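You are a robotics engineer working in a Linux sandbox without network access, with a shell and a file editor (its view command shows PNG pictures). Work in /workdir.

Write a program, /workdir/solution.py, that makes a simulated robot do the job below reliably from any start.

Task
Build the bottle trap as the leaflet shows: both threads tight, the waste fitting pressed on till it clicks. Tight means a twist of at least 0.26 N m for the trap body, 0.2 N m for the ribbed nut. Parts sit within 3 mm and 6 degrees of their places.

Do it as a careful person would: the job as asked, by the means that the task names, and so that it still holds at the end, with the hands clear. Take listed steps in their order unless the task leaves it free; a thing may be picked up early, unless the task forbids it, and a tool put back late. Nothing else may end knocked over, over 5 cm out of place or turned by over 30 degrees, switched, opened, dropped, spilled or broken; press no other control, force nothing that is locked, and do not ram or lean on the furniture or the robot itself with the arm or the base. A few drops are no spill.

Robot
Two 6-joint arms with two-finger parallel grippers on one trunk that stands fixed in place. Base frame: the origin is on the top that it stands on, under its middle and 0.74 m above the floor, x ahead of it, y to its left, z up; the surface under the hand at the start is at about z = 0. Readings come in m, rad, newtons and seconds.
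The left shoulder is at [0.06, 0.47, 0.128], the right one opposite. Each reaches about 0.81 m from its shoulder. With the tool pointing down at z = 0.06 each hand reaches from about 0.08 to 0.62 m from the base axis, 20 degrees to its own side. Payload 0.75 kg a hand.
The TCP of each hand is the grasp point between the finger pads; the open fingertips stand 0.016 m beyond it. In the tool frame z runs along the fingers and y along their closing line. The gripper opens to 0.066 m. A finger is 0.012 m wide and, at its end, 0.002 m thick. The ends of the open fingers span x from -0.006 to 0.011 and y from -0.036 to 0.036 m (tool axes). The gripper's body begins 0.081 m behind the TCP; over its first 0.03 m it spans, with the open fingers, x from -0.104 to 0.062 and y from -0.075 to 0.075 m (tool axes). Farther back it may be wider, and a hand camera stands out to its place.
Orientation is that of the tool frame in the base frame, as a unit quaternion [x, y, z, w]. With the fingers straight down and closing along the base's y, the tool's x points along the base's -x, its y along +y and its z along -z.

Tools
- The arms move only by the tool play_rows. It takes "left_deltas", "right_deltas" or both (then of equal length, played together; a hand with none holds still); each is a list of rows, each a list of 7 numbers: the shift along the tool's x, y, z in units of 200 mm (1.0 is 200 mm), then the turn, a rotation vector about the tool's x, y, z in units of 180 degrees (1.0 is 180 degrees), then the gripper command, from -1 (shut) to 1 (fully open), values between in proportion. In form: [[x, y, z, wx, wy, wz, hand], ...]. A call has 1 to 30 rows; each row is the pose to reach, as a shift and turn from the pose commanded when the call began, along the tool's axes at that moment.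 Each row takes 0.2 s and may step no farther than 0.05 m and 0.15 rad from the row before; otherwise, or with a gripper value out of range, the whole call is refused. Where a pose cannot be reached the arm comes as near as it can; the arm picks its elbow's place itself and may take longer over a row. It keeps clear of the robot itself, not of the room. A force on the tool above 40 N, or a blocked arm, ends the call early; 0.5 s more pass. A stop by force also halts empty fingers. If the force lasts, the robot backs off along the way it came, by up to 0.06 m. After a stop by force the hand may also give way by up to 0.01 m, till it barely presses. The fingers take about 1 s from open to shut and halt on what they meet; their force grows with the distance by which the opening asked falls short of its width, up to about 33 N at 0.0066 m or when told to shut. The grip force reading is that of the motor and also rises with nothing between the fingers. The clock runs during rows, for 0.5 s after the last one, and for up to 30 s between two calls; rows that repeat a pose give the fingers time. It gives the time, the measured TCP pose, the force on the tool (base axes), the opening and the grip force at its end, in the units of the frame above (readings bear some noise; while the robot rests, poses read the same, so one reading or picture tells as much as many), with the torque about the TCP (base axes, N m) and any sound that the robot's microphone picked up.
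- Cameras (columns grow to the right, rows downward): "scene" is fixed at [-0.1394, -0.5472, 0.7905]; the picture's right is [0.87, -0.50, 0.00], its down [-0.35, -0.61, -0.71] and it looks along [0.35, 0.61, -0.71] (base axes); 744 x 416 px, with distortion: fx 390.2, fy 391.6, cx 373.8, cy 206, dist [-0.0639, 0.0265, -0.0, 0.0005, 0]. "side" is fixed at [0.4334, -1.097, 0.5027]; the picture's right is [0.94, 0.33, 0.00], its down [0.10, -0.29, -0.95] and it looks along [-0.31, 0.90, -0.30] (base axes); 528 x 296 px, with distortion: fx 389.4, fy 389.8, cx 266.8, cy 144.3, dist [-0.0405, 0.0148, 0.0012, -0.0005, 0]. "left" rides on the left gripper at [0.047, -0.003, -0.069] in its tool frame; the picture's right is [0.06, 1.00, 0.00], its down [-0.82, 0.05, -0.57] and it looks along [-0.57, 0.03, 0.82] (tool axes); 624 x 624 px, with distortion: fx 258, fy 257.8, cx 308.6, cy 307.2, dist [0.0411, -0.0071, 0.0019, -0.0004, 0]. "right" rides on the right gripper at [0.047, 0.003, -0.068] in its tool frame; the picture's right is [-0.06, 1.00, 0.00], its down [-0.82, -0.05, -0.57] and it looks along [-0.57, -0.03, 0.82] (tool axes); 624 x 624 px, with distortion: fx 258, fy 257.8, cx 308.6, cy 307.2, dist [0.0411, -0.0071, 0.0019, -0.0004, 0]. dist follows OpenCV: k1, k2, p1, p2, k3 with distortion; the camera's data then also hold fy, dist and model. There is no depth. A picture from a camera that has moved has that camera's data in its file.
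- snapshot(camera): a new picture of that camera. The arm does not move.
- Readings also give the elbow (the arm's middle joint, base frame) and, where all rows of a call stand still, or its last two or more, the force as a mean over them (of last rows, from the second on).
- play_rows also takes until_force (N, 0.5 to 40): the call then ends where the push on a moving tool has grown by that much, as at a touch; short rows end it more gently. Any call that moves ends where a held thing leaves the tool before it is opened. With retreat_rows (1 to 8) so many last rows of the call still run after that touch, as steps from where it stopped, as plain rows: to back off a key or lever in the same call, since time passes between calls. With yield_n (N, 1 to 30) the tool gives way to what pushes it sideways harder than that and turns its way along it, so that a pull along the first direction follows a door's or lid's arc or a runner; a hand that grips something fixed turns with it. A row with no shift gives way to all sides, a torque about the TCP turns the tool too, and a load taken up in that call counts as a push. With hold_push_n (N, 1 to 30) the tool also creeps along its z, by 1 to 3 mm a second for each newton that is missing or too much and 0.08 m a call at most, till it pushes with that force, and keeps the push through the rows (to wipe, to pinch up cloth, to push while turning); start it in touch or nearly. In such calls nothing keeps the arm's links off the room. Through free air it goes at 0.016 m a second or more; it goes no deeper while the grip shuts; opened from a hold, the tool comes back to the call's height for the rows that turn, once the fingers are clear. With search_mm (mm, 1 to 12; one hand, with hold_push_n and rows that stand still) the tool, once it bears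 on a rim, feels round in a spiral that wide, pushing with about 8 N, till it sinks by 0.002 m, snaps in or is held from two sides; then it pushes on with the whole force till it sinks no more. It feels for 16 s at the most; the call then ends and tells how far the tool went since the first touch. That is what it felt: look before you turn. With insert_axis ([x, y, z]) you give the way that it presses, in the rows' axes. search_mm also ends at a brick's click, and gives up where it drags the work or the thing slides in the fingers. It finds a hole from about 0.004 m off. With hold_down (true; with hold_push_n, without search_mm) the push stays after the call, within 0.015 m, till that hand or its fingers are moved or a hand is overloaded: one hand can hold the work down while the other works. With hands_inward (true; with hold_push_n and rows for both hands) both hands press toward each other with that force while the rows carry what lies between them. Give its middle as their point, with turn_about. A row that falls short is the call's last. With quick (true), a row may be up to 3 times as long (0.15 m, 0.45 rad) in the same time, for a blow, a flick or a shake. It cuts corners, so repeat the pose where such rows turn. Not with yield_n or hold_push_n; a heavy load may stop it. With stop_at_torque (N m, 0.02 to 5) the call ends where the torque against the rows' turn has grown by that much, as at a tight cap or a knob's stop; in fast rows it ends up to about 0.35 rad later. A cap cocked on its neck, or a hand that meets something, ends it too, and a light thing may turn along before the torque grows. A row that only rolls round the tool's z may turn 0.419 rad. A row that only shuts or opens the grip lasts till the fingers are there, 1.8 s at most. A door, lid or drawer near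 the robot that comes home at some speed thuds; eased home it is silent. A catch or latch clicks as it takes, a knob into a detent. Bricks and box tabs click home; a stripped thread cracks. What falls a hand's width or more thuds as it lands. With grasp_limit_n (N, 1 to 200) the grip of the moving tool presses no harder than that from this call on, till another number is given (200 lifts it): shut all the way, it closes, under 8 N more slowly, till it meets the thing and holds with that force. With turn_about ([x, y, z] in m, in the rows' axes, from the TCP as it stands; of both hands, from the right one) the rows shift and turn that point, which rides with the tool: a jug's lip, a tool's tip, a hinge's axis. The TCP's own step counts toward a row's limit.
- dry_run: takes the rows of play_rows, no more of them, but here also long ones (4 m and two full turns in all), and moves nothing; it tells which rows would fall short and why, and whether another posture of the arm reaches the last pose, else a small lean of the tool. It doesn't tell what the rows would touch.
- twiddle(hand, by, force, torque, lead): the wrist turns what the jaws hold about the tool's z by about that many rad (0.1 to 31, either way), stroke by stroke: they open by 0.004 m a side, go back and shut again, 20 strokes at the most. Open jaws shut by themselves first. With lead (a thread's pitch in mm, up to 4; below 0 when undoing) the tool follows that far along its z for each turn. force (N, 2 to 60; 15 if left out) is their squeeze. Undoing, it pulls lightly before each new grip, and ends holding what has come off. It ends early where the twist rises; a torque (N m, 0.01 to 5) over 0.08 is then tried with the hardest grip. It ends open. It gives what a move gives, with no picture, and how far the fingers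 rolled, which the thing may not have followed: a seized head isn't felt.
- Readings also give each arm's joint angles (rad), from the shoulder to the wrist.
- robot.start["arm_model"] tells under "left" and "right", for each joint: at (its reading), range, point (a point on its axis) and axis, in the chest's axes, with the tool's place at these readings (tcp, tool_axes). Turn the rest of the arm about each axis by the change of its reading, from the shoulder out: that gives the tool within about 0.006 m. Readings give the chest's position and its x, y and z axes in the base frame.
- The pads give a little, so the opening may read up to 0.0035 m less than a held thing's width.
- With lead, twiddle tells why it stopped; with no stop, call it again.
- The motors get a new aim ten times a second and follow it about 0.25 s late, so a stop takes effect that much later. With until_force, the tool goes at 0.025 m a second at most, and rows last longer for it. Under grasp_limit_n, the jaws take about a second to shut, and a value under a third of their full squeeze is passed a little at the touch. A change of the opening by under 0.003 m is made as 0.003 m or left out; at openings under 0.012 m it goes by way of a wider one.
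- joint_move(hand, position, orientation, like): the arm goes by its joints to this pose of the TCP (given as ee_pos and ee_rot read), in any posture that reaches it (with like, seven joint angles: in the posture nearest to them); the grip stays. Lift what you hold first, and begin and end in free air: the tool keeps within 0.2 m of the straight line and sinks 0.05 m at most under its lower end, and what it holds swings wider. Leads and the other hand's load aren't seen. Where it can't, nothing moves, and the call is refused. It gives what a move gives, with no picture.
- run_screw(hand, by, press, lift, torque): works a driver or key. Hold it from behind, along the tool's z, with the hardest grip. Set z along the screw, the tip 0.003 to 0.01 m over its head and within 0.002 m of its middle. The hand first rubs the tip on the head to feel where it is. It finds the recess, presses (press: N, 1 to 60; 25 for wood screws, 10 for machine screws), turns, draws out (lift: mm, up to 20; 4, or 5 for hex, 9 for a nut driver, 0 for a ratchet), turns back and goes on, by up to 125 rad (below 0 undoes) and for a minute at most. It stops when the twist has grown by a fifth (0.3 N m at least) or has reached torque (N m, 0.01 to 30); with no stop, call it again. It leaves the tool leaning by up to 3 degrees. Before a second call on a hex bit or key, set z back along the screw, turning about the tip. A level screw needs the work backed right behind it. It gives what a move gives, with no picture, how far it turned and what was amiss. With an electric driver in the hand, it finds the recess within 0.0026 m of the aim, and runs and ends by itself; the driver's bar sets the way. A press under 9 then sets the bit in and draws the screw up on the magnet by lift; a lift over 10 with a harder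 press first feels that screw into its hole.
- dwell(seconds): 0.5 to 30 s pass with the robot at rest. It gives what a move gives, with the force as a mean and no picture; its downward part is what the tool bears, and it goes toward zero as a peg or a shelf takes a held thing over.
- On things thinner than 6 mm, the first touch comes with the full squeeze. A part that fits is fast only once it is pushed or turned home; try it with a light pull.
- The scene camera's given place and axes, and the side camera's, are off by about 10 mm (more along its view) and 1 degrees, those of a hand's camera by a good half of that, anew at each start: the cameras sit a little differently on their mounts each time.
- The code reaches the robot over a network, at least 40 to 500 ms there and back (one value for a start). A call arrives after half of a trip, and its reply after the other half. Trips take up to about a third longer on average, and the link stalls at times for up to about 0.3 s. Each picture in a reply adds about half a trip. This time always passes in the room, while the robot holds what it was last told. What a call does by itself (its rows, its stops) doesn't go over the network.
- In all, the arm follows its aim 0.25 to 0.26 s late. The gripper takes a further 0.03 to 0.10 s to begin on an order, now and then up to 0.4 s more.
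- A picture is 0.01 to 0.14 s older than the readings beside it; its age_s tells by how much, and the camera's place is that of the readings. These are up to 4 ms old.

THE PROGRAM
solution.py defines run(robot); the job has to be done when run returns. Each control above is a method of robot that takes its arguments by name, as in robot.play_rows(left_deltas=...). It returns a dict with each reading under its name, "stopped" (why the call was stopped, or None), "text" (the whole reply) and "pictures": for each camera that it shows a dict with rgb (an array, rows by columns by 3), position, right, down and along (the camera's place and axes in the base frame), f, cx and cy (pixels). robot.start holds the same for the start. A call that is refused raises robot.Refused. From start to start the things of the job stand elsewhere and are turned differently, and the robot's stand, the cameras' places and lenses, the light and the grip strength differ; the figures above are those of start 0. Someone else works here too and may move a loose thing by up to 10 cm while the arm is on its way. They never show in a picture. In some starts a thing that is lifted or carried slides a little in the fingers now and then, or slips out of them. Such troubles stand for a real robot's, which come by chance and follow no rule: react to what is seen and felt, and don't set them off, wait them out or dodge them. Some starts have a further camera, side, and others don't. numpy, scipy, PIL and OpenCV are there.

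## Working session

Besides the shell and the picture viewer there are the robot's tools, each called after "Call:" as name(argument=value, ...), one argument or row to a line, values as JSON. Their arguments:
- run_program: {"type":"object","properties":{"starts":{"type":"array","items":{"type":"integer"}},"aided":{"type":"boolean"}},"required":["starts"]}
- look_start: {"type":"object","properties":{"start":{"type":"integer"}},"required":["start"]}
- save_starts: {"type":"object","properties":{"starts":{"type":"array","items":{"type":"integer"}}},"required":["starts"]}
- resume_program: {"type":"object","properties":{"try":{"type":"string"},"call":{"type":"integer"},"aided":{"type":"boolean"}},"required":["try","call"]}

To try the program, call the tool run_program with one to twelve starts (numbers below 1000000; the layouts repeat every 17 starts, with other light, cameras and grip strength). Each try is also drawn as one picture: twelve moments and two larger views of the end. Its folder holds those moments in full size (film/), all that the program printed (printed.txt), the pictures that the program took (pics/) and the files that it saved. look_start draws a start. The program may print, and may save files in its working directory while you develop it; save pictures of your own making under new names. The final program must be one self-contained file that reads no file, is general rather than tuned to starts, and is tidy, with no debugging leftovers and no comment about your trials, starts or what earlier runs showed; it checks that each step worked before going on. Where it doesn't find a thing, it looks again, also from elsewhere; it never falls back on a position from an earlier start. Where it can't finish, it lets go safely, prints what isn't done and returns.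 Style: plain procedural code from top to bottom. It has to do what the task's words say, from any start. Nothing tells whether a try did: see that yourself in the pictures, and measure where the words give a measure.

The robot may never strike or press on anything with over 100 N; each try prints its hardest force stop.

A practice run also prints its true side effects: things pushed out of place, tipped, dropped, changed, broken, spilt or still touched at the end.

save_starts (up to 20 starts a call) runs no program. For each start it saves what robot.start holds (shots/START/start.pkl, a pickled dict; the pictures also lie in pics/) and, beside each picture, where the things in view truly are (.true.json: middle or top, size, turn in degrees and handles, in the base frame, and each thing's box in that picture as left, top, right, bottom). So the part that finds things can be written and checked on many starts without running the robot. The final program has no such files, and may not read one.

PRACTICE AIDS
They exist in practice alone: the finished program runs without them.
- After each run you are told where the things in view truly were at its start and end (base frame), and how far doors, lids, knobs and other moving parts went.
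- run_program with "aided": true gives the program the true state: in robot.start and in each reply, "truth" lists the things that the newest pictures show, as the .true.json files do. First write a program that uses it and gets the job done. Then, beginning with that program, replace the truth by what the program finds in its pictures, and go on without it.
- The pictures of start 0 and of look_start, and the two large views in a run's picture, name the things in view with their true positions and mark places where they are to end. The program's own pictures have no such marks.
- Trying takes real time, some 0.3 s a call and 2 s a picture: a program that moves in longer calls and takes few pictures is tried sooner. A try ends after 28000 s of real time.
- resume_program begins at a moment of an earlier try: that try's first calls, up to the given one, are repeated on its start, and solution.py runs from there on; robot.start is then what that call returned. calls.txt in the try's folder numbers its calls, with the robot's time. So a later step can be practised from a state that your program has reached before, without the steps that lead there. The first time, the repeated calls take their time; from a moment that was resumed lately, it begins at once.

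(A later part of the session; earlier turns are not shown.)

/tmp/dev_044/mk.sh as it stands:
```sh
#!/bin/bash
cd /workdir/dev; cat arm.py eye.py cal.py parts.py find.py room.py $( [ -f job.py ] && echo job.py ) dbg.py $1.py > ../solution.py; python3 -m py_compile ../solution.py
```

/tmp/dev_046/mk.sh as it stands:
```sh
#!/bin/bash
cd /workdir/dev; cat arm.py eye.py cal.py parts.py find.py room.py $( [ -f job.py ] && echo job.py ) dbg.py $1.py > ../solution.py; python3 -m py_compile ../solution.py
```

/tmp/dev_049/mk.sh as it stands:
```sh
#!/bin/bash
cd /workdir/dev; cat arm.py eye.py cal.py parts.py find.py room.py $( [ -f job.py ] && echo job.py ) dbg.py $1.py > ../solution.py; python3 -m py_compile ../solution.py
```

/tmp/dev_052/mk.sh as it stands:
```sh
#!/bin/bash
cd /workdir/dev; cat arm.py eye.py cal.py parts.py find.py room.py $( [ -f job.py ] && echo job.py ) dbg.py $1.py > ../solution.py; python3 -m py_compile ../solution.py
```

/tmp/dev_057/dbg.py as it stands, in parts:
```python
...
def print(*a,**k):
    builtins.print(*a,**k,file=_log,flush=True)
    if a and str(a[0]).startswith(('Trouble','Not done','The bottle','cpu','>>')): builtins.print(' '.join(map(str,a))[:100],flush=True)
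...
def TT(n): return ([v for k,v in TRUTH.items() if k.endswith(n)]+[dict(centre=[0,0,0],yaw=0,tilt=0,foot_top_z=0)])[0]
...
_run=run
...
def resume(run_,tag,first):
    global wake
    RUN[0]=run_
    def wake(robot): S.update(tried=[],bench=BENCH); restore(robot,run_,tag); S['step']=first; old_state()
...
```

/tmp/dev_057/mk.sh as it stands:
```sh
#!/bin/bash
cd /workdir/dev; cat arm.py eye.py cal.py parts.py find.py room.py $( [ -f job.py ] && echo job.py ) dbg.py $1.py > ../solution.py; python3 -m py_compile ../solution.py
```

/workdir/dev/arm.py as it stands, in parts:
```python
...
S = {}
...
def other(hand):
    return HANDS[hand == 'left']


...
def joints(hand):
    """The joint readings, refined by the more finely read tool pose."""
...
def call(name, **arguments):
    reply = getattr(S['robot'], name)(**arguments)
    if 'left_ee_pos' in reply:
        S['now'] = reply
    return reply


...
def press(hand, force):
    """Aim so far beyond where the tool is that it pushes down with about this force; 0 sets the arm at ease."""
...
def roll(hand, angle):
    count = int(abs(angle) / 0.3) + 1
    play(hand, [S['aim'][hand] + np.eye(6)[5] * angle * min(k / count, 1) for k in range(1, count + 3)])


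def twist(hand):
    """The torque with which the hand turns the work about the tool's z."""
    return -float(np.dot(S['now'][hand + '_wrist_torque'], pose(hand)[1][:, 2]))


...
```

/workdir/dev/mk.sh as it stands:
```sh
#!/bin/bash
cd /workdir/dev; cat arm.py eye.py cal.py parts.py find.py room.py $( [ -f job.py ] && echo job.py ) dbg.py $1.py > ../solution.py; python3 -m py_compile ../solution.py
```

```bash
cd /workdir/runs; ls -d 0* | awk -F_ '{print $1}' | uniq -c | tr '\n' ' '; echo; grep -l -i -E "undo|breakaway|back:" */printed.txt */log.txt 2>/dev/null | head; ls ../dev/old; for f in ../dev/e2.py ../dev/e4.py ../dev/e5.py ../dev/e6.py ../dev/e7.py ../dev/e8.py; do echo "--- $f"; head -c 700 $f; done
```

```text
      1 002       1 003       1 004       2 005       2 006       1 007       1 008       3 009       1 010       2 011       8 012       1 013       2 014       1 015       1 016       1 017       1 018       1 019       1 020       1 021       1 022       1 023       1 024       1 025       1 026       1 027       1 028       1 029       1 030       1 031       1 032       1 033       1 034       1 035       1 036       1 037       1 038       1 039       1 040       1 041       1 042       2 043       8 044       1 045      12 046       1 047       1 048       1 049       4 050      12 051      12 052       1 053       1 054       1 055       1 056      12 057       1 058      12 059 
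arm.py
cal.py
dbg.py
eye.py
find.py
job.py
parts.py
room.py
--- ../dev/e2.py

PATIENCE=22
_insert=insert
def slide(hand, spot):
    p, J = placed(hand, S['held'][hand][1][:3, 3])
    nudge(hand, np.r_[0, 0, 0, np.linalg.solve(J[:2, 3:5], (spot - p)[:2]), 0])
def insert(hand):
    name=S['held'][hand][0]
    if name!='washer': return _insert(hand)
    entry,rest,_=LEVELS[name]; yaw=SIDE[hand]*np.pi/2
    def at(): return placed(hand,S['held'][hand][1][:3,3])[0]
    while True:
        k=S['k']=S.get('k',-1)+1
        rng=np.random.default_rng(int(S['now']['clock']*1000))
        variant,size=[('straight',0),('hook_y',1.2),('hook_x',1.2),('straight',0.7)][k%4] if k<12 else ('hook_y',0)
        offer(hand,entry,yaw)
        view=look(hand); T=S['held'][hand][1]; R=pose(--- ../dev/e4.py
def run(robot):
  try:
    restore(robot,'014_start5','survey'); S['held']={}
    h='left'
    p,R=take(h,'cup',0.036,0.0)
    line(h,p+UP*0.015,R); inspect(h)
    p,R=tool_for(h,np.array([0.145,0,0.012]))
    line(h,p,R); rep(h); lag(h); tell('cup'); inspect(h); rep(h)
    line(h,p-UP*0.013,R,0.003); rep(h,'down'); lag(h); tell('cup'); inspect(h); rep(h); lag(h)
    call('dwell',seconds=3); rep(h); lag(h)
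  finally: end()
--- ../dev/e5.py
def run(robot):
  try:
    restore(robot,'025_start5','ring')
    h='left'; join('ring',0.036); sight(h,'cup')
    p,R=take(h,'body',0.081)
    line(h,p+UP*0.03,R,0.01); inspect(h); tell('body')
    p,R=tool_for(h,S['things']['cup'][:3,3]+UP*0.062,yaw=D(80))
    travel(h,p-R[:,0]*0.045,R); v=look(h); inspect(h,v); sight(h,'cup',view=v)
    top=S['things']['cup'][:3,3]+UP*0.048; pt=S['held'][h][1][:3,3]
    line(h,*tool_for(h,top+UP*0.012,yaw=D(80)))
    line(h,*tool_for(h,top+UP*0.004,yaw=D(80)),0.004)
    print(settle(h,pt,top,0.003,0.0004),mm(placed(h,pt)[0]-top)); tell('body','cup')
    for k in range(3): sink(h,0.006); print(mm(placed(h,pt)[0]-top)); rep(h); tell('body','cup')
    checkp--- ../dev/e6.py
def nudge(h,step,gain=1.0,hold=3,jm=False):
    q=joints(h); sag,band=slack(q)
    if jm:
        for a in (q+step+sag+np.sign(step)*band*gain,q+step+sag):
            c,Rc,_=chain(h,a); call('joint_move',hand=h,position=list(c),orientation=list(Rotation.from_matrix(Rc).as_quat()),like=list(S['now'][h+'_joint angles'])); S['aim'][h]=a
        return
    play(h,[q+step+sag+np.sign(step)*band*gain]*hold+[q+step+sag]*2)
def run(robot):
  R_=[]
  try:
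    restore(robot,'016_start5','cup')
    h='left'; rng=np.random.default_rng(1)
    p=np.array([0.15,0,0.13]); R=down(bearing(h,p)); q=posture(h,p,R); sag,band=slack(q)
    for trial in range(8):
        jm=trial%2
        line(h,p+UP*0.03,R); lin--- ../dev/e7.py
def rise(h,d):
    p,R=pose(h); return line(h,p+UP*d,R,0.01)
def run(robot):
  try:
    restore(robot,'040_start5','fitting')
    h='right'; o='left'; sync(h); sync(o)
    p,R=take(h,'strainer',0.027); rise(h,0.03); tell('strainer')
    if inspect(h)<0.35: return
    point,top=offer(h,0.197); tell('strainer','fitting'); look(h)
    checkpoint('str_over')
    print(sink(h,0.012)); print(mm(placed(h,point)[0]-top)); rep(h); tell('strainer','fitting')
    line(h,*tool_for(h,top-UP*0.016),0.003); print(mm(placed(h,point)[0]-top)); rep(h); tell('strainer','fitting'); look(h)
    for d in (0.003,):
        press(h,d); print(d,mm(placed(h,point)[0]-top)); rep(h); tell('strainer','fitting')
    pres--- ../dev/e8.py
def run(robot):
    restore(robot,'044_start35','2')
    tell('body','cup'); rep('left')
    call('dwell',seconds=1); tell('body','cup'); rep('left')
    look('left')
    for k in range(10):
        call('play_rows',left_deltas=[[0,0,0,0,0,0.285*j/np.pi*SG,1] for j in (1,2,2,2)]); rep('left'); tell('body')
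        if k%3==2: look('left')
SG=-1
```

```bash
cd /workdir/runs; grep -n -E "steady|CHECKPOINT|rolled" 059_start113/log.txt | cut -c1-160; grep -n -E "steady|CHECKPOINT|rolled" 059_start110/log.txt | cut -c1-160
```

```text
10:CHECKPOINT 0 call 139 sim 252 00:27:51
18:CHECKPOINT 1 call 166 sim 294 00:28:44
32:CHECKPOINT 2 call 206 sim 346 00:29:49
71:#336 548s rolled left p [164.7   1.3 125. ] z [-0.4  1.3] q5 2.84 F [-1.0, 0.0, 16.1] T [0.19, -0.06, 0.09] w 0.038 g 29.7
73:#346 571s rolled left p [165.1   2.  123.1] z [-0.1  1.5] q5 2.85 F [-1.1, 4.1, 14.8] T [-0.09, -0.19, 0.06] w 0.0377 g 29.7
77:#366 611s steady right p [167.1   2.   87.6] z [12.7 55.6] q5 0.0 F [0.5, -1.6, 1.1] T [0.05, 0.01, 0.11] w 0.0528 g 30.4
84:CHECKPOINT 3 call 439 sim 716 00:38:17
98:CHECKPOINT 4 call 479 sim 776 00:39:17
102:#492 802s steady left p [164.6   2.   83.2] z [ 12.1 -56. ] q5 0.04 F [-0.7, 0.6, -0.3] T [-0.27, -0.01, -0.03] w 0.0523 g 29.4
118:CHECKPOINT 5 call 538 sim 880 00:42:51
136:CHECKPOINT 6 call 646 sim 1052 00:50:58
156:CHECKPOINT 7 call 706 sim 1138 00:55:15
170:CHECKPOINT 8 call 749 sim 1202 00:58:18
173:CHECKPOINT 9 call 762 sim 1228 00:58:35
10:CHECKPOINT 0 call 137 sim 284 00:28:10
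11:CHECKPOINT 1 call 138 sim 286 00:28:11
25:CHECKPOINT 2 call 173 sim 341 00:29:19
52:#265 509s rolled right p [180.9  -8.7 125.1] z [0.  0.1] q5 2.84 F [2.2, 13.0, 23.9] T [-0.51, 0.03, 0.08] w 0.037 g 30.3
54:#276 536s rolled right p [181.5  -8.  122.9] z [0. 0.] q5 2.84 F [-0.2, -1.4, 14.4] T [-0.16, -0.05, 0.11] w 0.037 g 31.3
58:#295 581s steady left p [184.6  -4.   84.9] z [ 14.1 -55.2] q5 -0.02 F [-0.5, -0.3, 0.5] T [0.12, 0.1, 0.07] w 0.0531 g 30.8
65:CHECKPOINT 3 call 358 sim 687 00:37:19
79:CHECKPOINT 4 call 400 sim 763 00:38:31
83:#414 795s steady right p [164.8   2.7  85.3] z [12.9 55.8] q5 0.08 F [-2.2, -5.1, 0.6] T [0.07, -0.01, -0.04] w 0.0521 g 31.1
99:CHECKPOINT 5 call 456 sim 876 00:42:07
117:CHECKPOINT 6 call 562 sim 1068 00:50:38
137:CHECKPOINT 7 call 622 sim 1170 00:55:08
151:CHECKPOINT 8 call 663 sim 1243 00:58:26
154:CHECKPOINT 9 call 676 sim 1273 00:58:48
```

```bash
cd /workdir/dev; cat > e3.py <<'EOF'

resume('059_start110','2',3)
STEPS=STEPS[:4]
PATIENCE=0
_tighten=tighten
def row(hand,tag):
    call('snapshot',camera='scene'); o=other(hand)
    print(tag,'aim %.3f q5 %.3f twist %.2f'%(S['aim'][hand][5],joints(hand)[5],twist(hand)),'Fz',S['now'][hand+'_force'][2],'otherT',S['now'][o+'_wrist_torque'][2],'body',TT('body')['yaw'],'cup',TT('cup')['yaw'],'ring',TT('ring')['yaw'],TT('ring')['foot_top_z'],TT('body')['foot_top_z'],TT('cup')['foot_top_z'])
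def tighten(hand,name,new_stroke):
    _tighten(hand,name,new_stroke)
    row(hand,'rest')
    for k in range(22): roll(hand,-0.03); row(hand,'undo')
    for k in range(45):
        roll(hand,0.03); row(hand,'do  ')
        if twist(hand)>1.15 or joints(hand)[5]>2.93: break
    press(hand,0); row(hand,'rest')
    for k in range(30): roll(hand,-0.03); row(hand,'undo')
    raise SystemExit
def run(robot):
    try: _run(robot)
    except SystemExit: pass
EOF
./mk.sh e3
```

```text
(no output)
```

Call:
resume_program(
  try="059_start110",
  call=173,
  aided=true,
)

```text
start 110: the program ran to its end; ended at 829 s after 327 calls; force stops 0; side effects: none; picture: runs/060_start110/film.png
truly, at the start (base frame, m): sediment cup middle [0.183, -0.007, 0.024], turned 97.0 degrees; sealing ring middle [0.21, -0.285, 0.014], turned 64.0 degrees; dip tube middle [0.125, -0.174, 0.067], turned -27.0 degrees; rubber washer middle [0.251, 0.246, 0.015], turned 103.0 degrees; waste strainer middle [0.126, 0.32, 0.021], turned 168.0 degrees; trap body middle [0.054, -0.246, 0.029], turned 133.0 degrees; ribbed nut middle [0.222, 0.326, 0.017], turned 103.0 degrees; waste fitting middle [0.077, 0.202, 0.027], turned -129.0 degrees; waste parts tray middle [0.172, 0.274, 0.007], turned 103.0 degrees; trap parts tray middle [0.147, -0.254, 0.009], turned 64.0 degrees
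truly, at the end (base frame, m): sediment cup middle [0.19, -0.016, 0.024], turned 99.0 degrees; sealing ring middle [0.19, -0.016, 0.038], turned 142.0 degrees; dip tube middle [0.227, -0.239, 0.067], turned -52.0 degrees; rubber washer middle [0.251, 0.246, 0.015], turned 103.0 degrees; waste strainer middle [0.126, 0.32, 0.021], turned 168.0 degrees; trap body middle [0.184, -0.004, 0.079], turned 117.0 degrees; ribbed nut middle [0.222, 0.326, 0.017], turned 103.0 degrees; waste fitting middle [0.077, 0.202, 0.027], turned -129.0 degrees; waste parts tray middle [0.172, 0.274, 0.007], turned 103.0 degrees; trap parts tray middle [0.147, -0.254, 0.009], turned 64.0 degrees
Trouble: the right arm was stopped: stopped in row 3 (right hand): the held thing left the tool; the
Not done: the trap body
```

```bash
cd /workdir/runs; tail -75 060_start110/log.txt | cut -c1-220; grep -E "^-?[0-9.]+:" 060_start110/log.txt | rev | cut -c1-120 | rev
```

```text
rest aim 1.326 q5 1.328 twist 0.03 Fz -11.9 otherT -0.13 body 114.0 cup 95.0 ring 139.0 [0.107, 0.113] [0.111, 0.191] [0.071, 0.121]
undo aim 1.296 q5 1.320 twist -0.30 Fz 3.3 otherT 0.17 body 114.0 cup 95.0 ring 139.0 [0.107, 0.113] [0.111, 0.191] [0.071, 0.121]
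undo aim 1.266 q5 1.295 twist -0.44 Fz -2.7 otherT 0.29 body 114.0 cup 95.0 ring 139.0 [0.107, 0.113] [0.111, 0.191] [0.071, 0.121]
undo aim 1.236 q5 1.274 twist -0.51 Fz -9.6 otherT 0.3 body 114.0 cup 95.0 ring 139.0 [0.108, 0.113] [0.111, 0.191] [0.072, 0.121]
undo aim 1.206 q5 1.244 twist -0.61 Fz -9.1 otherT 0.4 body 114.0 cup 95.0 ring 139.0 [0.108, 0.113] [0.111, 0.191] [0.072, 0.121]
undo aim 1.176 q5 1.218 twist -0.65 Fz 2.4 otherT 0.52 body 115.0 cup 95.0 ring 139.0 [0.108, 0.113] [0.111, 0.191] [0.072, 0.121]
undo aim 1.146 q5 1.152 twist -0.13 Fz 1.0 otherT 0.18 body 118.0 cup 95.0 ring 139.0 [0.108, 0.113] [0.111, 0.191] [0.072, 0.121]
undo aim 1.116 q5 1.129 twist -0.06 Fz -3.2 otherT 0.14 body 120.0 cup 95.0 ring 139.0 [0.108, 0.113] [0.111, 0.191] [0.072, 0.121]
undo aim 1.086 q5 1.089 twist -0.11 Fz -2.3 otherT 0.12 body 122.0 cup 95.0 ring 139.0 [0.108, 0.113] [0.111, 0.191] [0.072, 0.121]
undo aim 1.056 q5 1.065 twist -0.10 Fz -10.0 otherT 0.13 body 123.0 cup 95.0 ring 139.0 [0.108, 0.113] [0.111, 0.191] [0.072, 0.121]
undo aim 1.026 q5 1.035 twist -0.08 Fz -7.7 otherT 0.08 body 125.0 cup 95.0 ring 139.0 [0.108, 0.113] [0.112, 0.191] [0.072, 0.121]
undo aim 0.996 q5 1.007 twist -0.05 Fz -2.8 otherT 0.09 body 127.0 cup 95.0 ring 139.0 [0.108, 0.113] [0.112, 0.191] [0.072, 0.121]
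undo aim 0.966 q5 0.976 twist -0.09 Fz 0.6 otherT 0.11 body 129.0 cup 95.0 ring 139.0 [0.108, 0.113] [0.112, 0.191] [0.072, 0.121]
undo aim 0.936 q5 0.948 twist -0.06 Fz -5.2 otherT 0.06 body 130.0 cup 95.0 ring 139.0 [0.108, 0.113] [0.111, 0.191] [0.072, 0.121]
undo aim 0.906 q5 0.915 twist -0.06 Fz -4.1 otherT 0.1 body 132.0 cup 95.0 ring 139.0 [0.108, 0.113] [0.112, 0.191] [0.072, 0.121]
undo aim 0.876 q5 0.885 twist -0.06 Fz -4.4 otherT 0.05 body 134.0 cup 95.0 ring 139.0 [0.108, 0.113] [0.112, 0.191] [0.072, 0.121]
undo aim 0.846 q5 0.857 twist -0.15 Fz -4.7 otherT 0.08 body 135.0 cup 95.0 ring 139.0 [0.108, 0.113] [0.112, 0.191] [0.072, 0.121]
undo aim 0.816 q5 0.824 twist -0.07 Fz -2.5 otherT 0.1 body 137.0 cup 95.0 ring 139.0 [0.108, 0.113] [0.112, 0.192] [0.072, 0.121]
undo aim 0.786 q5 0.798 twist -0.07 Fz -2.1 otherT 0.05 body 139.0 cup 95.0 ring 139.0 [0.108, 0.113] [0.112, 0.192] [0.072, 0.121]
undo aim 0.756 q5 0.763 twist -0.12 Fz 2.3 otherT 0.1 body 141.0 cup 95.0 ring 139.0 [0.108, 0.113] [0.111, 0.191] [0.072, 0.121]
undo aim 0.726 q5 0.737 twist -0.09 Fz -2.2 otherT 0.09 body 142.0 cup 95.0 ring 139.0 [0.108, 0.113] [0.111, 0.191] [0.072, 0.121]
undo aim 0.696 q5 0.707 twist -0.09 Fz -2.6 otherT 0.1 body 144.0 cup 95.0 ring 139.0 [0.108, 0.113] [0.111, 0.191] [0.072, 0.121]
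undo aim 0.666 q5 0.674 twist -0.10 Fz 4.5 otherT 0.11 body 146.0 cup 95.0 ring 139.0 [0.108, 0.113] [0.111, 0.191] [0.072, 0.121]
do   aim 0.696 q5 0.688 twist 0.04 Fz 3.4 otherT 0.04 body 145.0 cup 95.0 ring 139.0 [0.108, 0.113] [0.111, 0.191] [0.072, 0.121]
do   aim 0.726 q5 0.716 twist 0.11 Fz 2.1 otherT 0.01 body 144.0 cup 95.0 ring 139.0 [0.107, 0.113] [0.111, 0.191] [0.072, 0.121]
do   aim 0.756 q5 0.747 twist 0.09 Fz -3.8 otherT -0.01 body 142.0 cup 95.0 ring 139.0 [0.107, 0.113] [0.111, 0.191] [0.072, 0.121]
do   aim 0.786 q5 0.777 twist 0.09 Fz -2.9 otherT 0.01 body 140.0 cup 95.0 ring 139.0 [0.107, 0.113] [0.111, 0.191] [0.072, 0.121]
do   aim 0.816 q5 0.810 twist 0.06 Fz -8.2 otherT 0.01 body 138.0 cup 95.0 ring 139.0 [0.108, 0.113] [0.111, 0.191] [0.072, 0.121]
do   aim 0.846 q5 0.838 twist 0.09 Fz 1.5 otherT 0.01 body 137.0 cup 95.0 ring 139.0 [0.108, 0.113] [0.111, 0.191] [0.072, 0.121]
do   aim 0.876 q5 0.869 twist 0.11 Fz -4.4 otherT 0.0 body 135.0 cup 95.0 ring 139.0 [0.108, 0.113] [0.111, 0.191] [0.072, 0.121]
do   aim 0.906 q5 0.899 twist 0.09 Fz 1.6 otherT 0.0 body 133.0 cup 95.0 ring 139.0 [0.108, 0.113] [0.111, 0.191] [0.072, 0.121]
do   aim 0.936 q5 0.930 twist 0.11 Fz -4.2 otherT -0.02 body 131.0 cup 95.0 ring 139.0 [0.108, 0.113] [0.111, 0.191] [0.072, 0.121]
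do   aim 0.966 q5 0.958 twist 0.09 Fz 7.4 otherT -0.02 body 130.0 cup 95.0 ring 139.0 [0.107, 0.113] [0.111, 0.191] [0.071, 0.121]
do   aim 0.996 q5 0.990 twist 0.10 Fz -1.7 otherT 0.02 body 128.0 cup 95.0 ring 139.0 [0.107, 0.113] [0.111, 0.191] [0.071, 0.121]
do   aim 1.026 q5 1.021 twist 0.10 Fz 2.3 otherT 0.05 body 126.0 cup 95.0 ring 139.0 [0.107, 0.113] [0.111, 0.191] [0.071, 0.121]
do   aim 1.056 q5 1.049 twist 0.10 Fz -3.0 otherT -0.03 body 125.0 cup 95.0 ring 139.0 [0.107, 0.113] [0.111, 0.191] [0.071, 0.121]
do   aim 1.086 q5 1.080 twist 0.07 Fz -6.3 otherT -0.03 body 123.0 cup 95.0 ring 139.0 [0.107, 0.113] [0.111, 0.191] [0.072, 0.121]
do   aim 1.116 q5 1.110 twist 0.07 Fz -3.6 otherT -0.05 body 121.0 cup 95.0 ring 139.0 [0.108, 0.113] [0.111, 0.191] [0.072, 0.121]
do   aim 1.146 q5 1.141 twist 0.10 Fz -8.2 otherT 0.01 body 119.0 cup 95.0 ring 139.0 [0.108, 0.113] [0.111, 0.191] [0.072, 0.121]
do   aim 1.176 q5 1.169 twist 0.06 Fz 4.0 otherT -0.03 body 118.0 cup 95.0 ring 139.0 [0.108, 0.113] [0.111, 0.191] [0.072, 0.121]
do   aim 1.206 q5 1.190 twist 0.27 Fz -9.0 otherT -0.08 body 116.0 cup 95.0 ring 139.0 [0.108, 0.113] [0.111, 0.191] [0.072, 0.121]
do   aim 1.236 q5 1.206 twist 0.45 Fz -9.4 otherT -0.26 body 116.0 cup 95.0 ring 139.0 [0.108, 0.113] [0.112, 0.191] [0.072, 0.121]
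do   aim 1.266 q5 1.230 twist 0.52 Fz -5.9 otherT -0.36 body 115.0 cup 95.0 ring 139.0 [0.107, 0.113] [0.111, 0.19] [0.071, 0.121]
do   aim 1.296 q5 1.253 twist 0.61 Fz -6.2 otherT -0.43 body 114.0 cup 95.0 ring 139.0 [0.107, 0.113] [0.111, 0.191] [0.071, 0.121]
do   aim 1.326 q5 1.281 twist 0.70 Fz 1.7 otherT -0.52 body 114.0 cup 94.0 ring 139.0 [0.107, 0.113] [0.111, 0.191] [0.071, 0.121]
do   aim 1.356 q5 1.307 twist 0.75 Fz -3.8 otherT -0.54 body 114.0 cup 94.0 ring 138.0 [0.107, 0.113] [0.11, 0.191] [0.071, 0.121]
do   aim 1.386 q5 1.337 twist 0.79 Fz 3.9 otherT -0.62 body 113.0 cup 94.0 ring 138.0 [0.107, 0.113] [0.11, 0.191] [0.071, 0.121]
do   aim 1.416 q5 1.372 twist 0.75 Fz 4.5 otherT -0.63 body 113.0 cup 94.0 ring 138.0 [0.107, 0.113] [0.11, 0.191] [0.071, 0.121]
do   aim 1.446 q5 1.405 twist 0.68 Fz -13.1 otherT -0.53 body 113.0 cup 94.0 ring 138.0 [0.107, 0.113] [0.111, 0.191] [0.071, 0.121]
do   aim 1.476 q5 1.429 twist 0.67 Fz 4.7 otherT -0.69 body 113.0 cup 94.0 ring 138.0 [0.107, 0.113] [0.111, 0.191] [0.071, 0.121]
do   aim 1.506 q5 1.464 twist 0.65 Fz 5.1 otherT -0.63 body 113.0 cup 94.0 ring 138.0 [0.107, 0.113] [0.111, 0.191] [0.071, 0.121]
do   aim 1.536 q5 1.525 twist 0.23 Fz -10.9 otherT -0.29 body 113.0 cup 94.0 ring 138.0 [0.108, 0.113] [0.111, 0.191] [0.072, 0.121]
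do   aim 1.566 q5 1.541 twist 0.34 Fz 2.7 otherT -0.36 body 113.0 cup 94.0 ring 138.0 [0.108, 0.113] [0.111, 0.191] [0.072, 0.121]
do   aim 1.596 q5 1.576 twist 0.35 Fz 2.5 otherT -0.3 body 113.0 cup 95.0 ring 138.0 [0.108, 0.113] [0.111, 0.191] [0.072, 0.121]
do   aim 1.626 q5 1.607 twist 0.27 Fz -5.0 otherT -0.28 body 113.0 cup 95.0 ring 138.0 [0.108, 0.113] [0.111, 0.191] [0.072, 0.121]
do   aim 1.656 q5 1.634 twist 0.32 Fz -4.7 otherT -0.29 body 113.0 cup 95.0 ring 138.0 [0.108, 0.113] [0.112, 0.191] [0.072, 0.121]
do   aim 1.686 q5 1.662 twist 0.37 Fz -8.4 otherT -0.35 body 113.0 cup 95.0 ring 138.0 [0.108, 0.113] [0.112, 0.191] [0.072, 0.121]
do   aim 1.716 q5 1.684 twist 0.50 Fz 7.8 otherT -0.46 body 113.0 cup 95.0 ring 138.0 [0.108, 0.113] [0.111, 0.191] [0.072, 0.121]
do   aim 1.746 q5 1.717 twist 0.48 Fz -2.1 otherT -0.43 body 113.0 cup 95.0 ring 138.0 [0.108, 0.112] [0.112, 0.19] [0.072, 0.12]
do   aim 1.776 q5 1.740 twist 0.48 Fz -10.5 otherT -0.44 body 113.0 cup 95.0 ring 138.0 [0.108, 0.112] [0.112, 0.19] [0.072, 0.12]
do   aim 1.806 q5 1.791 twist 0.19 Fz 8.1 otherT -0.27 body 113.0 cup 95.0 ring 138.0 [0.108, 0.112] [0.112, 0.19] [0.072, 0.12]
do   aim 1.836 q5 1.808 twist 0.47 Fz -5.1 otherT -0.35 body 113.0 cup 95.0 ring 138.0 [0.108, 0.112] [0.112, 0.19] [0.072, 0.12]
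do   aim 1.866 q5 1.843 twist 0.41 Fz -5.7 otherT -0.35 body 113.0 cup 95.0 ring 138.0 [0.108, 0.112] [0.112, 0.191] [0.072, 0.12]
do   aim 1.896 q5 1.899 twist -0.04 Fz 1.5 otherT -0.08 body 113.0 cup 95.0 ring 138.0 [0.108, 0.113] [0.112, 0.191] [0.072, 0.121]
do   aim 1.926 q5 1.927 twist 0.06 Fz -1.1 otherT -0.12 body 113.0 cup 95.0 ring 139.0 [0.108, 0.113] [0.112, 0.191] [0.071, 0.121]
do   aim 1.956 q5 1.951 twist 0.07 Fz -0.7 otherT -0.14 body 113.0 cup 95.0 ring 139.0 [0.107, 0.113] [0.111, 0.192] [0.071, 0.121]
do   aim 1.986 q5 1.983 twist 0.08 Fz 0.2 otherT -0.16 body 113.0 cup 95.0 ring 139.0 [0.107, 0.113] [0.111, 0.192] [0.071, 0.121]
do   aim 2.016 q5 2.005 twist 0.13 Fz 0.1 otherT -0.17 body 113.0 cup 95.0 ring 139.0 [0.107, 0.113] [0.111, 0.192] [0.071, 0.121]
rest aim 2.005 q5 2.009 twist -0.03 Fz -11.8 otherT 0.14 body 113.0 cup 95.0 ring 139.0 [0.107, 0.114] [0.111, 0.192] [0.071, 0.122]
undo aim 1.975 q5 1.986 twist -0.11 Fz 2.4 otherT 0.04 body 113.0 cup 95.0 ring 139.0 [0.107, 0.114] [0.112, 0.192] [0.071, 0.122]
undo aim 1.945 q5 1.971 twist -0.25 Fz 2.5 otherT 0.16 body 113.0 cup 95.0 ring 139.0 [0.107, 0.114] [0.112, 0.192] [0.071, 0.122]
   ! 488 play_rows stopped in row 3 (right hand): the held thing left the tool; the commanded pose is now the measured one
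Trouble: the right arm was stopped: stopped in row 3 (right hand): the held thing left the tool; the commanded pose is now the measured one
      at screw_on_body > tighten > roll > play call 488
Not done: the trap bodybash: rev: command not found
bash: rev: command not found
```

```bash
cd /workdir/dev; cat > e3.py <<'EOF'

resume('059_start110','5',6)
STEPS=STEPS[:7]
PATIENCE=0
_tighten=tighten; _roll=roll
def row(hand,tag):
    call('snapshot',camera='scene'); o=other(hand)
    print(tag,'aim %.3f q5 %.3f twist %.2f'%(S['aim'][hand][5],joints(hand)[5],twist(hand)),'Fz',S['now'][hand+'_force'][2],'otherT',S['now'][o+'_wrist_torque'][2],'nut',TT('nut')['yaw'],'body',TT('body')['yaw'],'cup',TT('cup')['yaw'],'tube',TT('tube')['yaw'],TT('nut')['foot_top_z'])
def roll(hand,a):
    _roll(hand,a)
    if 0<a<0.11: row(hand,'do  ')
def tighten(hand,name,new_stroke):
    _tighten(hand,name,new_stroke)
    row(hand,'rest')
    for k in range(26): roll(hand,-0.03); row(hand,'undo')
    raise SystemExit
def run(robot):
    try: _run(robot)
    except SystemExit: pass
EOF
./mk.sh e3
```

```text
(no output)
```

Call:
resume_program(
  try="059_start110",
  call=456,
  aided=true,
)

```text
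start 110: the program ran to its end; ended at 970 s after 49 calls; force stops 0; side effects: none; picture: runs/061_start110/film.png
truly, at the start (base frame, m): sediment cup middle [0.183, -0.007, 0.024], turned 97.0 degrees; sealing ring middle [0.21, -0.285, 0.014], turned 64.0 degrees; dip tube middle [0.125, -0.174, 0.067], turned -27.0 degrees; rubber washer middle [0.251, 0.246, 0.015], turned 103.0 degrees; waste strainer middle [0.126, 0.32, 0.021], turned 168.0 degrees; trap body middle [0.054, -0.246, 0.029], turned 133.0 degrees; ribbed nut middle [0.222, 0.326, 0.017], turned 103.0 degrees; waste fitting middle [0.077, 0.202, 0.027], turned -129.0 degrees; waste parts tray middle [0.172, 0.274, 0.007], turned 103.0 degrees; trap parts tray middle [0.147, -0.254, 0.009], turned 64.0 degrees
truly, at the end (base frame, m): sediment cup middle [0.234, 0.007, 0.024], turned 38.0 degrees; sealing ring middle [0.233, 0.006, 0.038], turned 80.0 degrees; dip tube middle [0.167, 0.008, 0.063], turned -132.0 degrees; rubber washer middle [0.136, -0.015, 0.003], turned 154.0 degrees; waste strainer middle [0.126, 0.319, 0.021], turned 168.0 degrees; trap body middle [0.24, -0.005, 0.081], turned -61.0 degrees; ribbed nut middle [0.185, 0.222, 0.017], turned 77.0 degrees; waste fitting middle [0.077, 0.201, 0.027], turned -129.0 degrees; waste parts tray middle [0.172, 0.274, 0.007], turned 103.0 degrees; trap parts tray middle [0.147, -0.254, 0.009], turned 64.0 degrees
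Trouble: the stack is not where it was
Not done: the ribbed nut
```

```bash
cd /workdir/dev; grep CHECKPOINT ../runs/059_start120/log.txt; sed -i "s/resume('059_start110','5',6)//" e3.py; python3 - <<'EOF'
s=open('/workdir/dev/e3.py').read()
s=s.replace("    _tighten(hand,name,new_stroke)\n","    _tighten(hand,name,new_stroke)\n    if name=='body': return\n").replace("PATIENCE=0","PATIENCE=3")
open('/workdir/dev/e3.py','w').write(s)
EOF
./mk.sh e3; cat ../runs/061_start110/log.txt | cut -c1-200
```

```text
CHECKPOINT 0 call 138 sim 259 00:27:52
CHECKPOINT 1 call 166 sim 306 00:28:46
CHECKPOINT 2 call 205 sim 357 00:29:47
CHECKPOINT 3 call 339 sim 568 00:35:24
CHECKPOINT 4 call 375 sim 622 00:36:15
CHECKPOINT 5 call 435 sim 729 00:40:01
CHECKPOINT 6 call 533 sim 888 00:47:30
CHECKPOINT 7 call 591 sim 970 00:51:20
CHECKPOINT 8 call 631 sim 1029 00:54:13
CHECKPOINT 9 call 645 sim 1057 00:54:32
   grip left nut yaw 2 z [ 0.  0. -1.] pitch 0 cost 0.1 None
   grip left nut yaw 2 z [ 0.  0. -1.] pitch 0 cost 0.1 None
   sight nut [221.  324.4   3.8] moved [ 0.4 -0.1  0.2] tilt [0. 0.] 0.71
   sight nut [220.7 324.6   3.8] moved [-0.3  0.2  0. ] tilt [0. 0.] 0.73
#475 908s shut left p [222.1 324.4  30.1] z [-0.9 -0.8] q5 -0.06 F [-6.1, 5.3, 0.6] T [-0.04, 0.03, 0.04] w 0.0472 g 30.3
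   held nut [ 0.4  0.5 25.9] tilt [ 1.4 -1. ] moved [ 0.6  0.5 -0.3] w 0.0472 0.69
   held nut [-0.3  0.3 26.6] tilt [ 1.6 -0.6] moved [-0.7 -0.2  0.8] w 0.0472 0.63
   sight stack [166.3  -3.6  -0.3] moved [ 1.5 -5.4 -0. ] tilt [0.1 0.3] 0.23
Trouble: the stack is not where it was
      at screw_on_nut > bring > insert > offer > sight > need call 482
   place nut [185. 220.   4.] 0 cost -23.3
   held nut [ 0.4  0.5 25.8] tilt [ 2.2 -1.1] moved [ 0.6  0.2 -0.8] w 0.0472 0.69
Not done: the ribbed nut
```

Call:
run_program(
  starts=[120,118,116],
  aided=true,
)

```text
start 120: the program ran to its end; ended at 912 s after 647 calls; force stops 0; side effects: trap body is still touched; trap nut is still touched; picture: runs/062_start120/film.png
truly, at the start (base frame, m): sediment cup middle [0.13, 0.022, 0.024], turned -118.0 degrees; sealing ring middle [0.088, 0.196, 0.014], turned -75.0 degrees; dip tube middle [0.266, 0.191, 0.067], turned 166.0 degrees; rubber washer middle [0.072, -0.211, 0.015], turned -75.0 degrees; waste strainer middle [0.185, -0.273, 0.021], turned -108.0 degrees; trap body middle [0.173, 0.246, 0.043], turned -75.0 degrees; ribbed nut middle [0.103, -0.291, 0.017], turned -75.0 degrees; waste fitting middle [0.199, -0.183, 0.027], turned -75.0 degrees; trap leaflet middle [0.481, -0.027, 0.133], turned -92.0 degrees; trap parts tray middle [0.156, 0.213, 0.009], turned -75.0 degrees; waste parts tray middle [0.151, -0.237, 0.007], turned -75.0 degrees
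truly, at the end (base frame, m): sediment cup middle [0.165, 0.005, 0.024], turned -40.0 degrees; sealing ring middle [0.165, 0.005, 0.038], turned 25.0 degrees; dip tube middle [0.165, 0.006, 0.111], turned -131.0 degrees; rubber washer middle [0.165, 0.005, 0.124], turned -179.0 degrees; waste strainer middle [0.185, -0.273, 0.021], turned -108.0 degrees; trap body middle [0.17, -0.007, 0.079], turned -70.0 degrees; ribbed nut middle [0.165, 0.005, 0.119], turned -129.0 degrees; waste fitting middle [0.199, -0.183, 0.027], turned -75.0 degrees; trap parts tray middle [0.156, 0.213, 0.009], turned -75.0 degrees; waste parts tray middle [0.151, -0.237, 0.007], turned -75.0 degrees; trap leaflet middle [0.481, -0.027, 0.133], turned -92.0 degrees

start 118: the program ran to its end; ended at 910 s after 668 calls; force stops 0; side effects: trap body is still touched; trap nut is still touched; picture: runs/062_start118/film.png
truly, at the start (base frame, m): sediment cup middle [0.128, 0.032, 0.024], turned -86.0 degrees; sealing ring middle [0.033, 0.25, 0.014], turned -96.0 degrees; dip tube middle [0.211, 0.203, 0.067], turned -21.0 degrees; rubber washer middle [0.04, -0.177, 0.015], turned -88.0 degrees; waste strainer middle [0.167, -0.263, 0.021], turned -88.0 degrees; trap body middle [0.131, 0.267, 0.043], turned -96.0 degrees; ribbed nut middle [0.018, -0.296, 0.017], turned -131.0 degrees; waste fitting middle [0.22, -0.148, 0.027], turned 151.0 degrees; waste parts tray middle [0.111, -0.22, 0.007], turned -88.0 degrees; trap leaflet middle [0.441, 0.082, 0.133], turned -81.0 degrees; trap parts tray middle [0.103, 0.243, 0.009], turned -96.0 degrees
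truly, at the end (base frame, m): sediment cup middle [0.161, 0.002, 0.024], turned -8.0 degrees; sealing ring middle [0.16, 0.002, 0.038], turned -116.0 degrees; dip tube middle [0.161, 0.002, 0.111], turned 53.0 degrees; rubber washer middle [0.161, 0.001, 0.124], turned 176.0 degrees; waste strainer middle [0.168, -0.264, 0.021], turned -88.0 degrees; trap body middle [0.165, -0.011, 0.079], turned -70.0 degrees; ribbed nut middle [0.161, 0.001, 0.119], turned 147.0 degrees; waste fitting middle [0.22, -0.148, 0.027], turned 151.0 degrees; waste parts tray middle [0.111, -0.22, 0.007], turned -88.0 degrees; trap parts tray middle [0.103, 0.243, 0.009], turned -96.0 degrees; trap leaflet middle [0.441, 0.082, 0.133], turned -81.0 degrees

start 116: the program ran to its end; ended at 1143 s after 667 calls; force stops 0; side effects: trap body is still touched; trap nut is still touched; picture: runs/062_start116/film.png
truly, at the start (base frame, m): sediment cup middle [0.108, 0.023, 0.024], turned -95.0 degrees; sealing ring middle [0.049, 0.209, 0.014], turned -65.0 degrees; dip tube middle [0.201, 0.276, 0.067], turned 33.0 degrees; rubber washer middle [0.03, -0.186, 0.015], turned -80.0 degrees; waste strainer middle [0.12, -0.273, 0.021], turned 14.0 degrees; trap body middle [0.124, 0.274, 0.043], turned -65.0 degrees; ribbed nut middle [0.054, -0.268, 0.017], turned -80.0 degrees; waste fitting middle [0.221, -0.231, 0.027], turned 15.0 degrees; trap leaflet middle [0.46, 0.03, 0.133], turned -88.0 degrees; waste parts tray middle [0.106, -0.218, 0.007], turned -80.0 degrees; trap parts tray middle [0.113, 0.239, 0.009], turned -65.0 degrees
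truly, at the end (base frame, m): sediment cup middle [0.163, 0.007, 0.024], turned -115.0 degrees; sealing ring middle [0.163, 0.007, 0.038], turned 31.0 degrees; dip tube middle [0.163, 0.007, 0.111], turned 95.0 degrees; rubber washer middle [0.163, 0.007, 0.124], turned 159.0 degrees; waste strainer middle [0.12, -0.273, 0.021], turned 14.0 degrees; trap body middle [0.167, -0.005, 0.079], turned -71.0 degrees; ribbed nut middle [0.163, 0.007, 0.119], turned 146.0 degrees; waste fitting middle [0.221, -0.231, 0.027], turned 15.0 degrees; waste parts tray middle [0.106, -0.218, 0.007], turned -80.0 degrees; trap parts tray middle [0.113, 0.239, 0.009], turned -65.0 degrees; trap leaflet middle [0.46, 0.03, 0.133], turned -88.0 degrees
Trouble: the cup is not where it was
```

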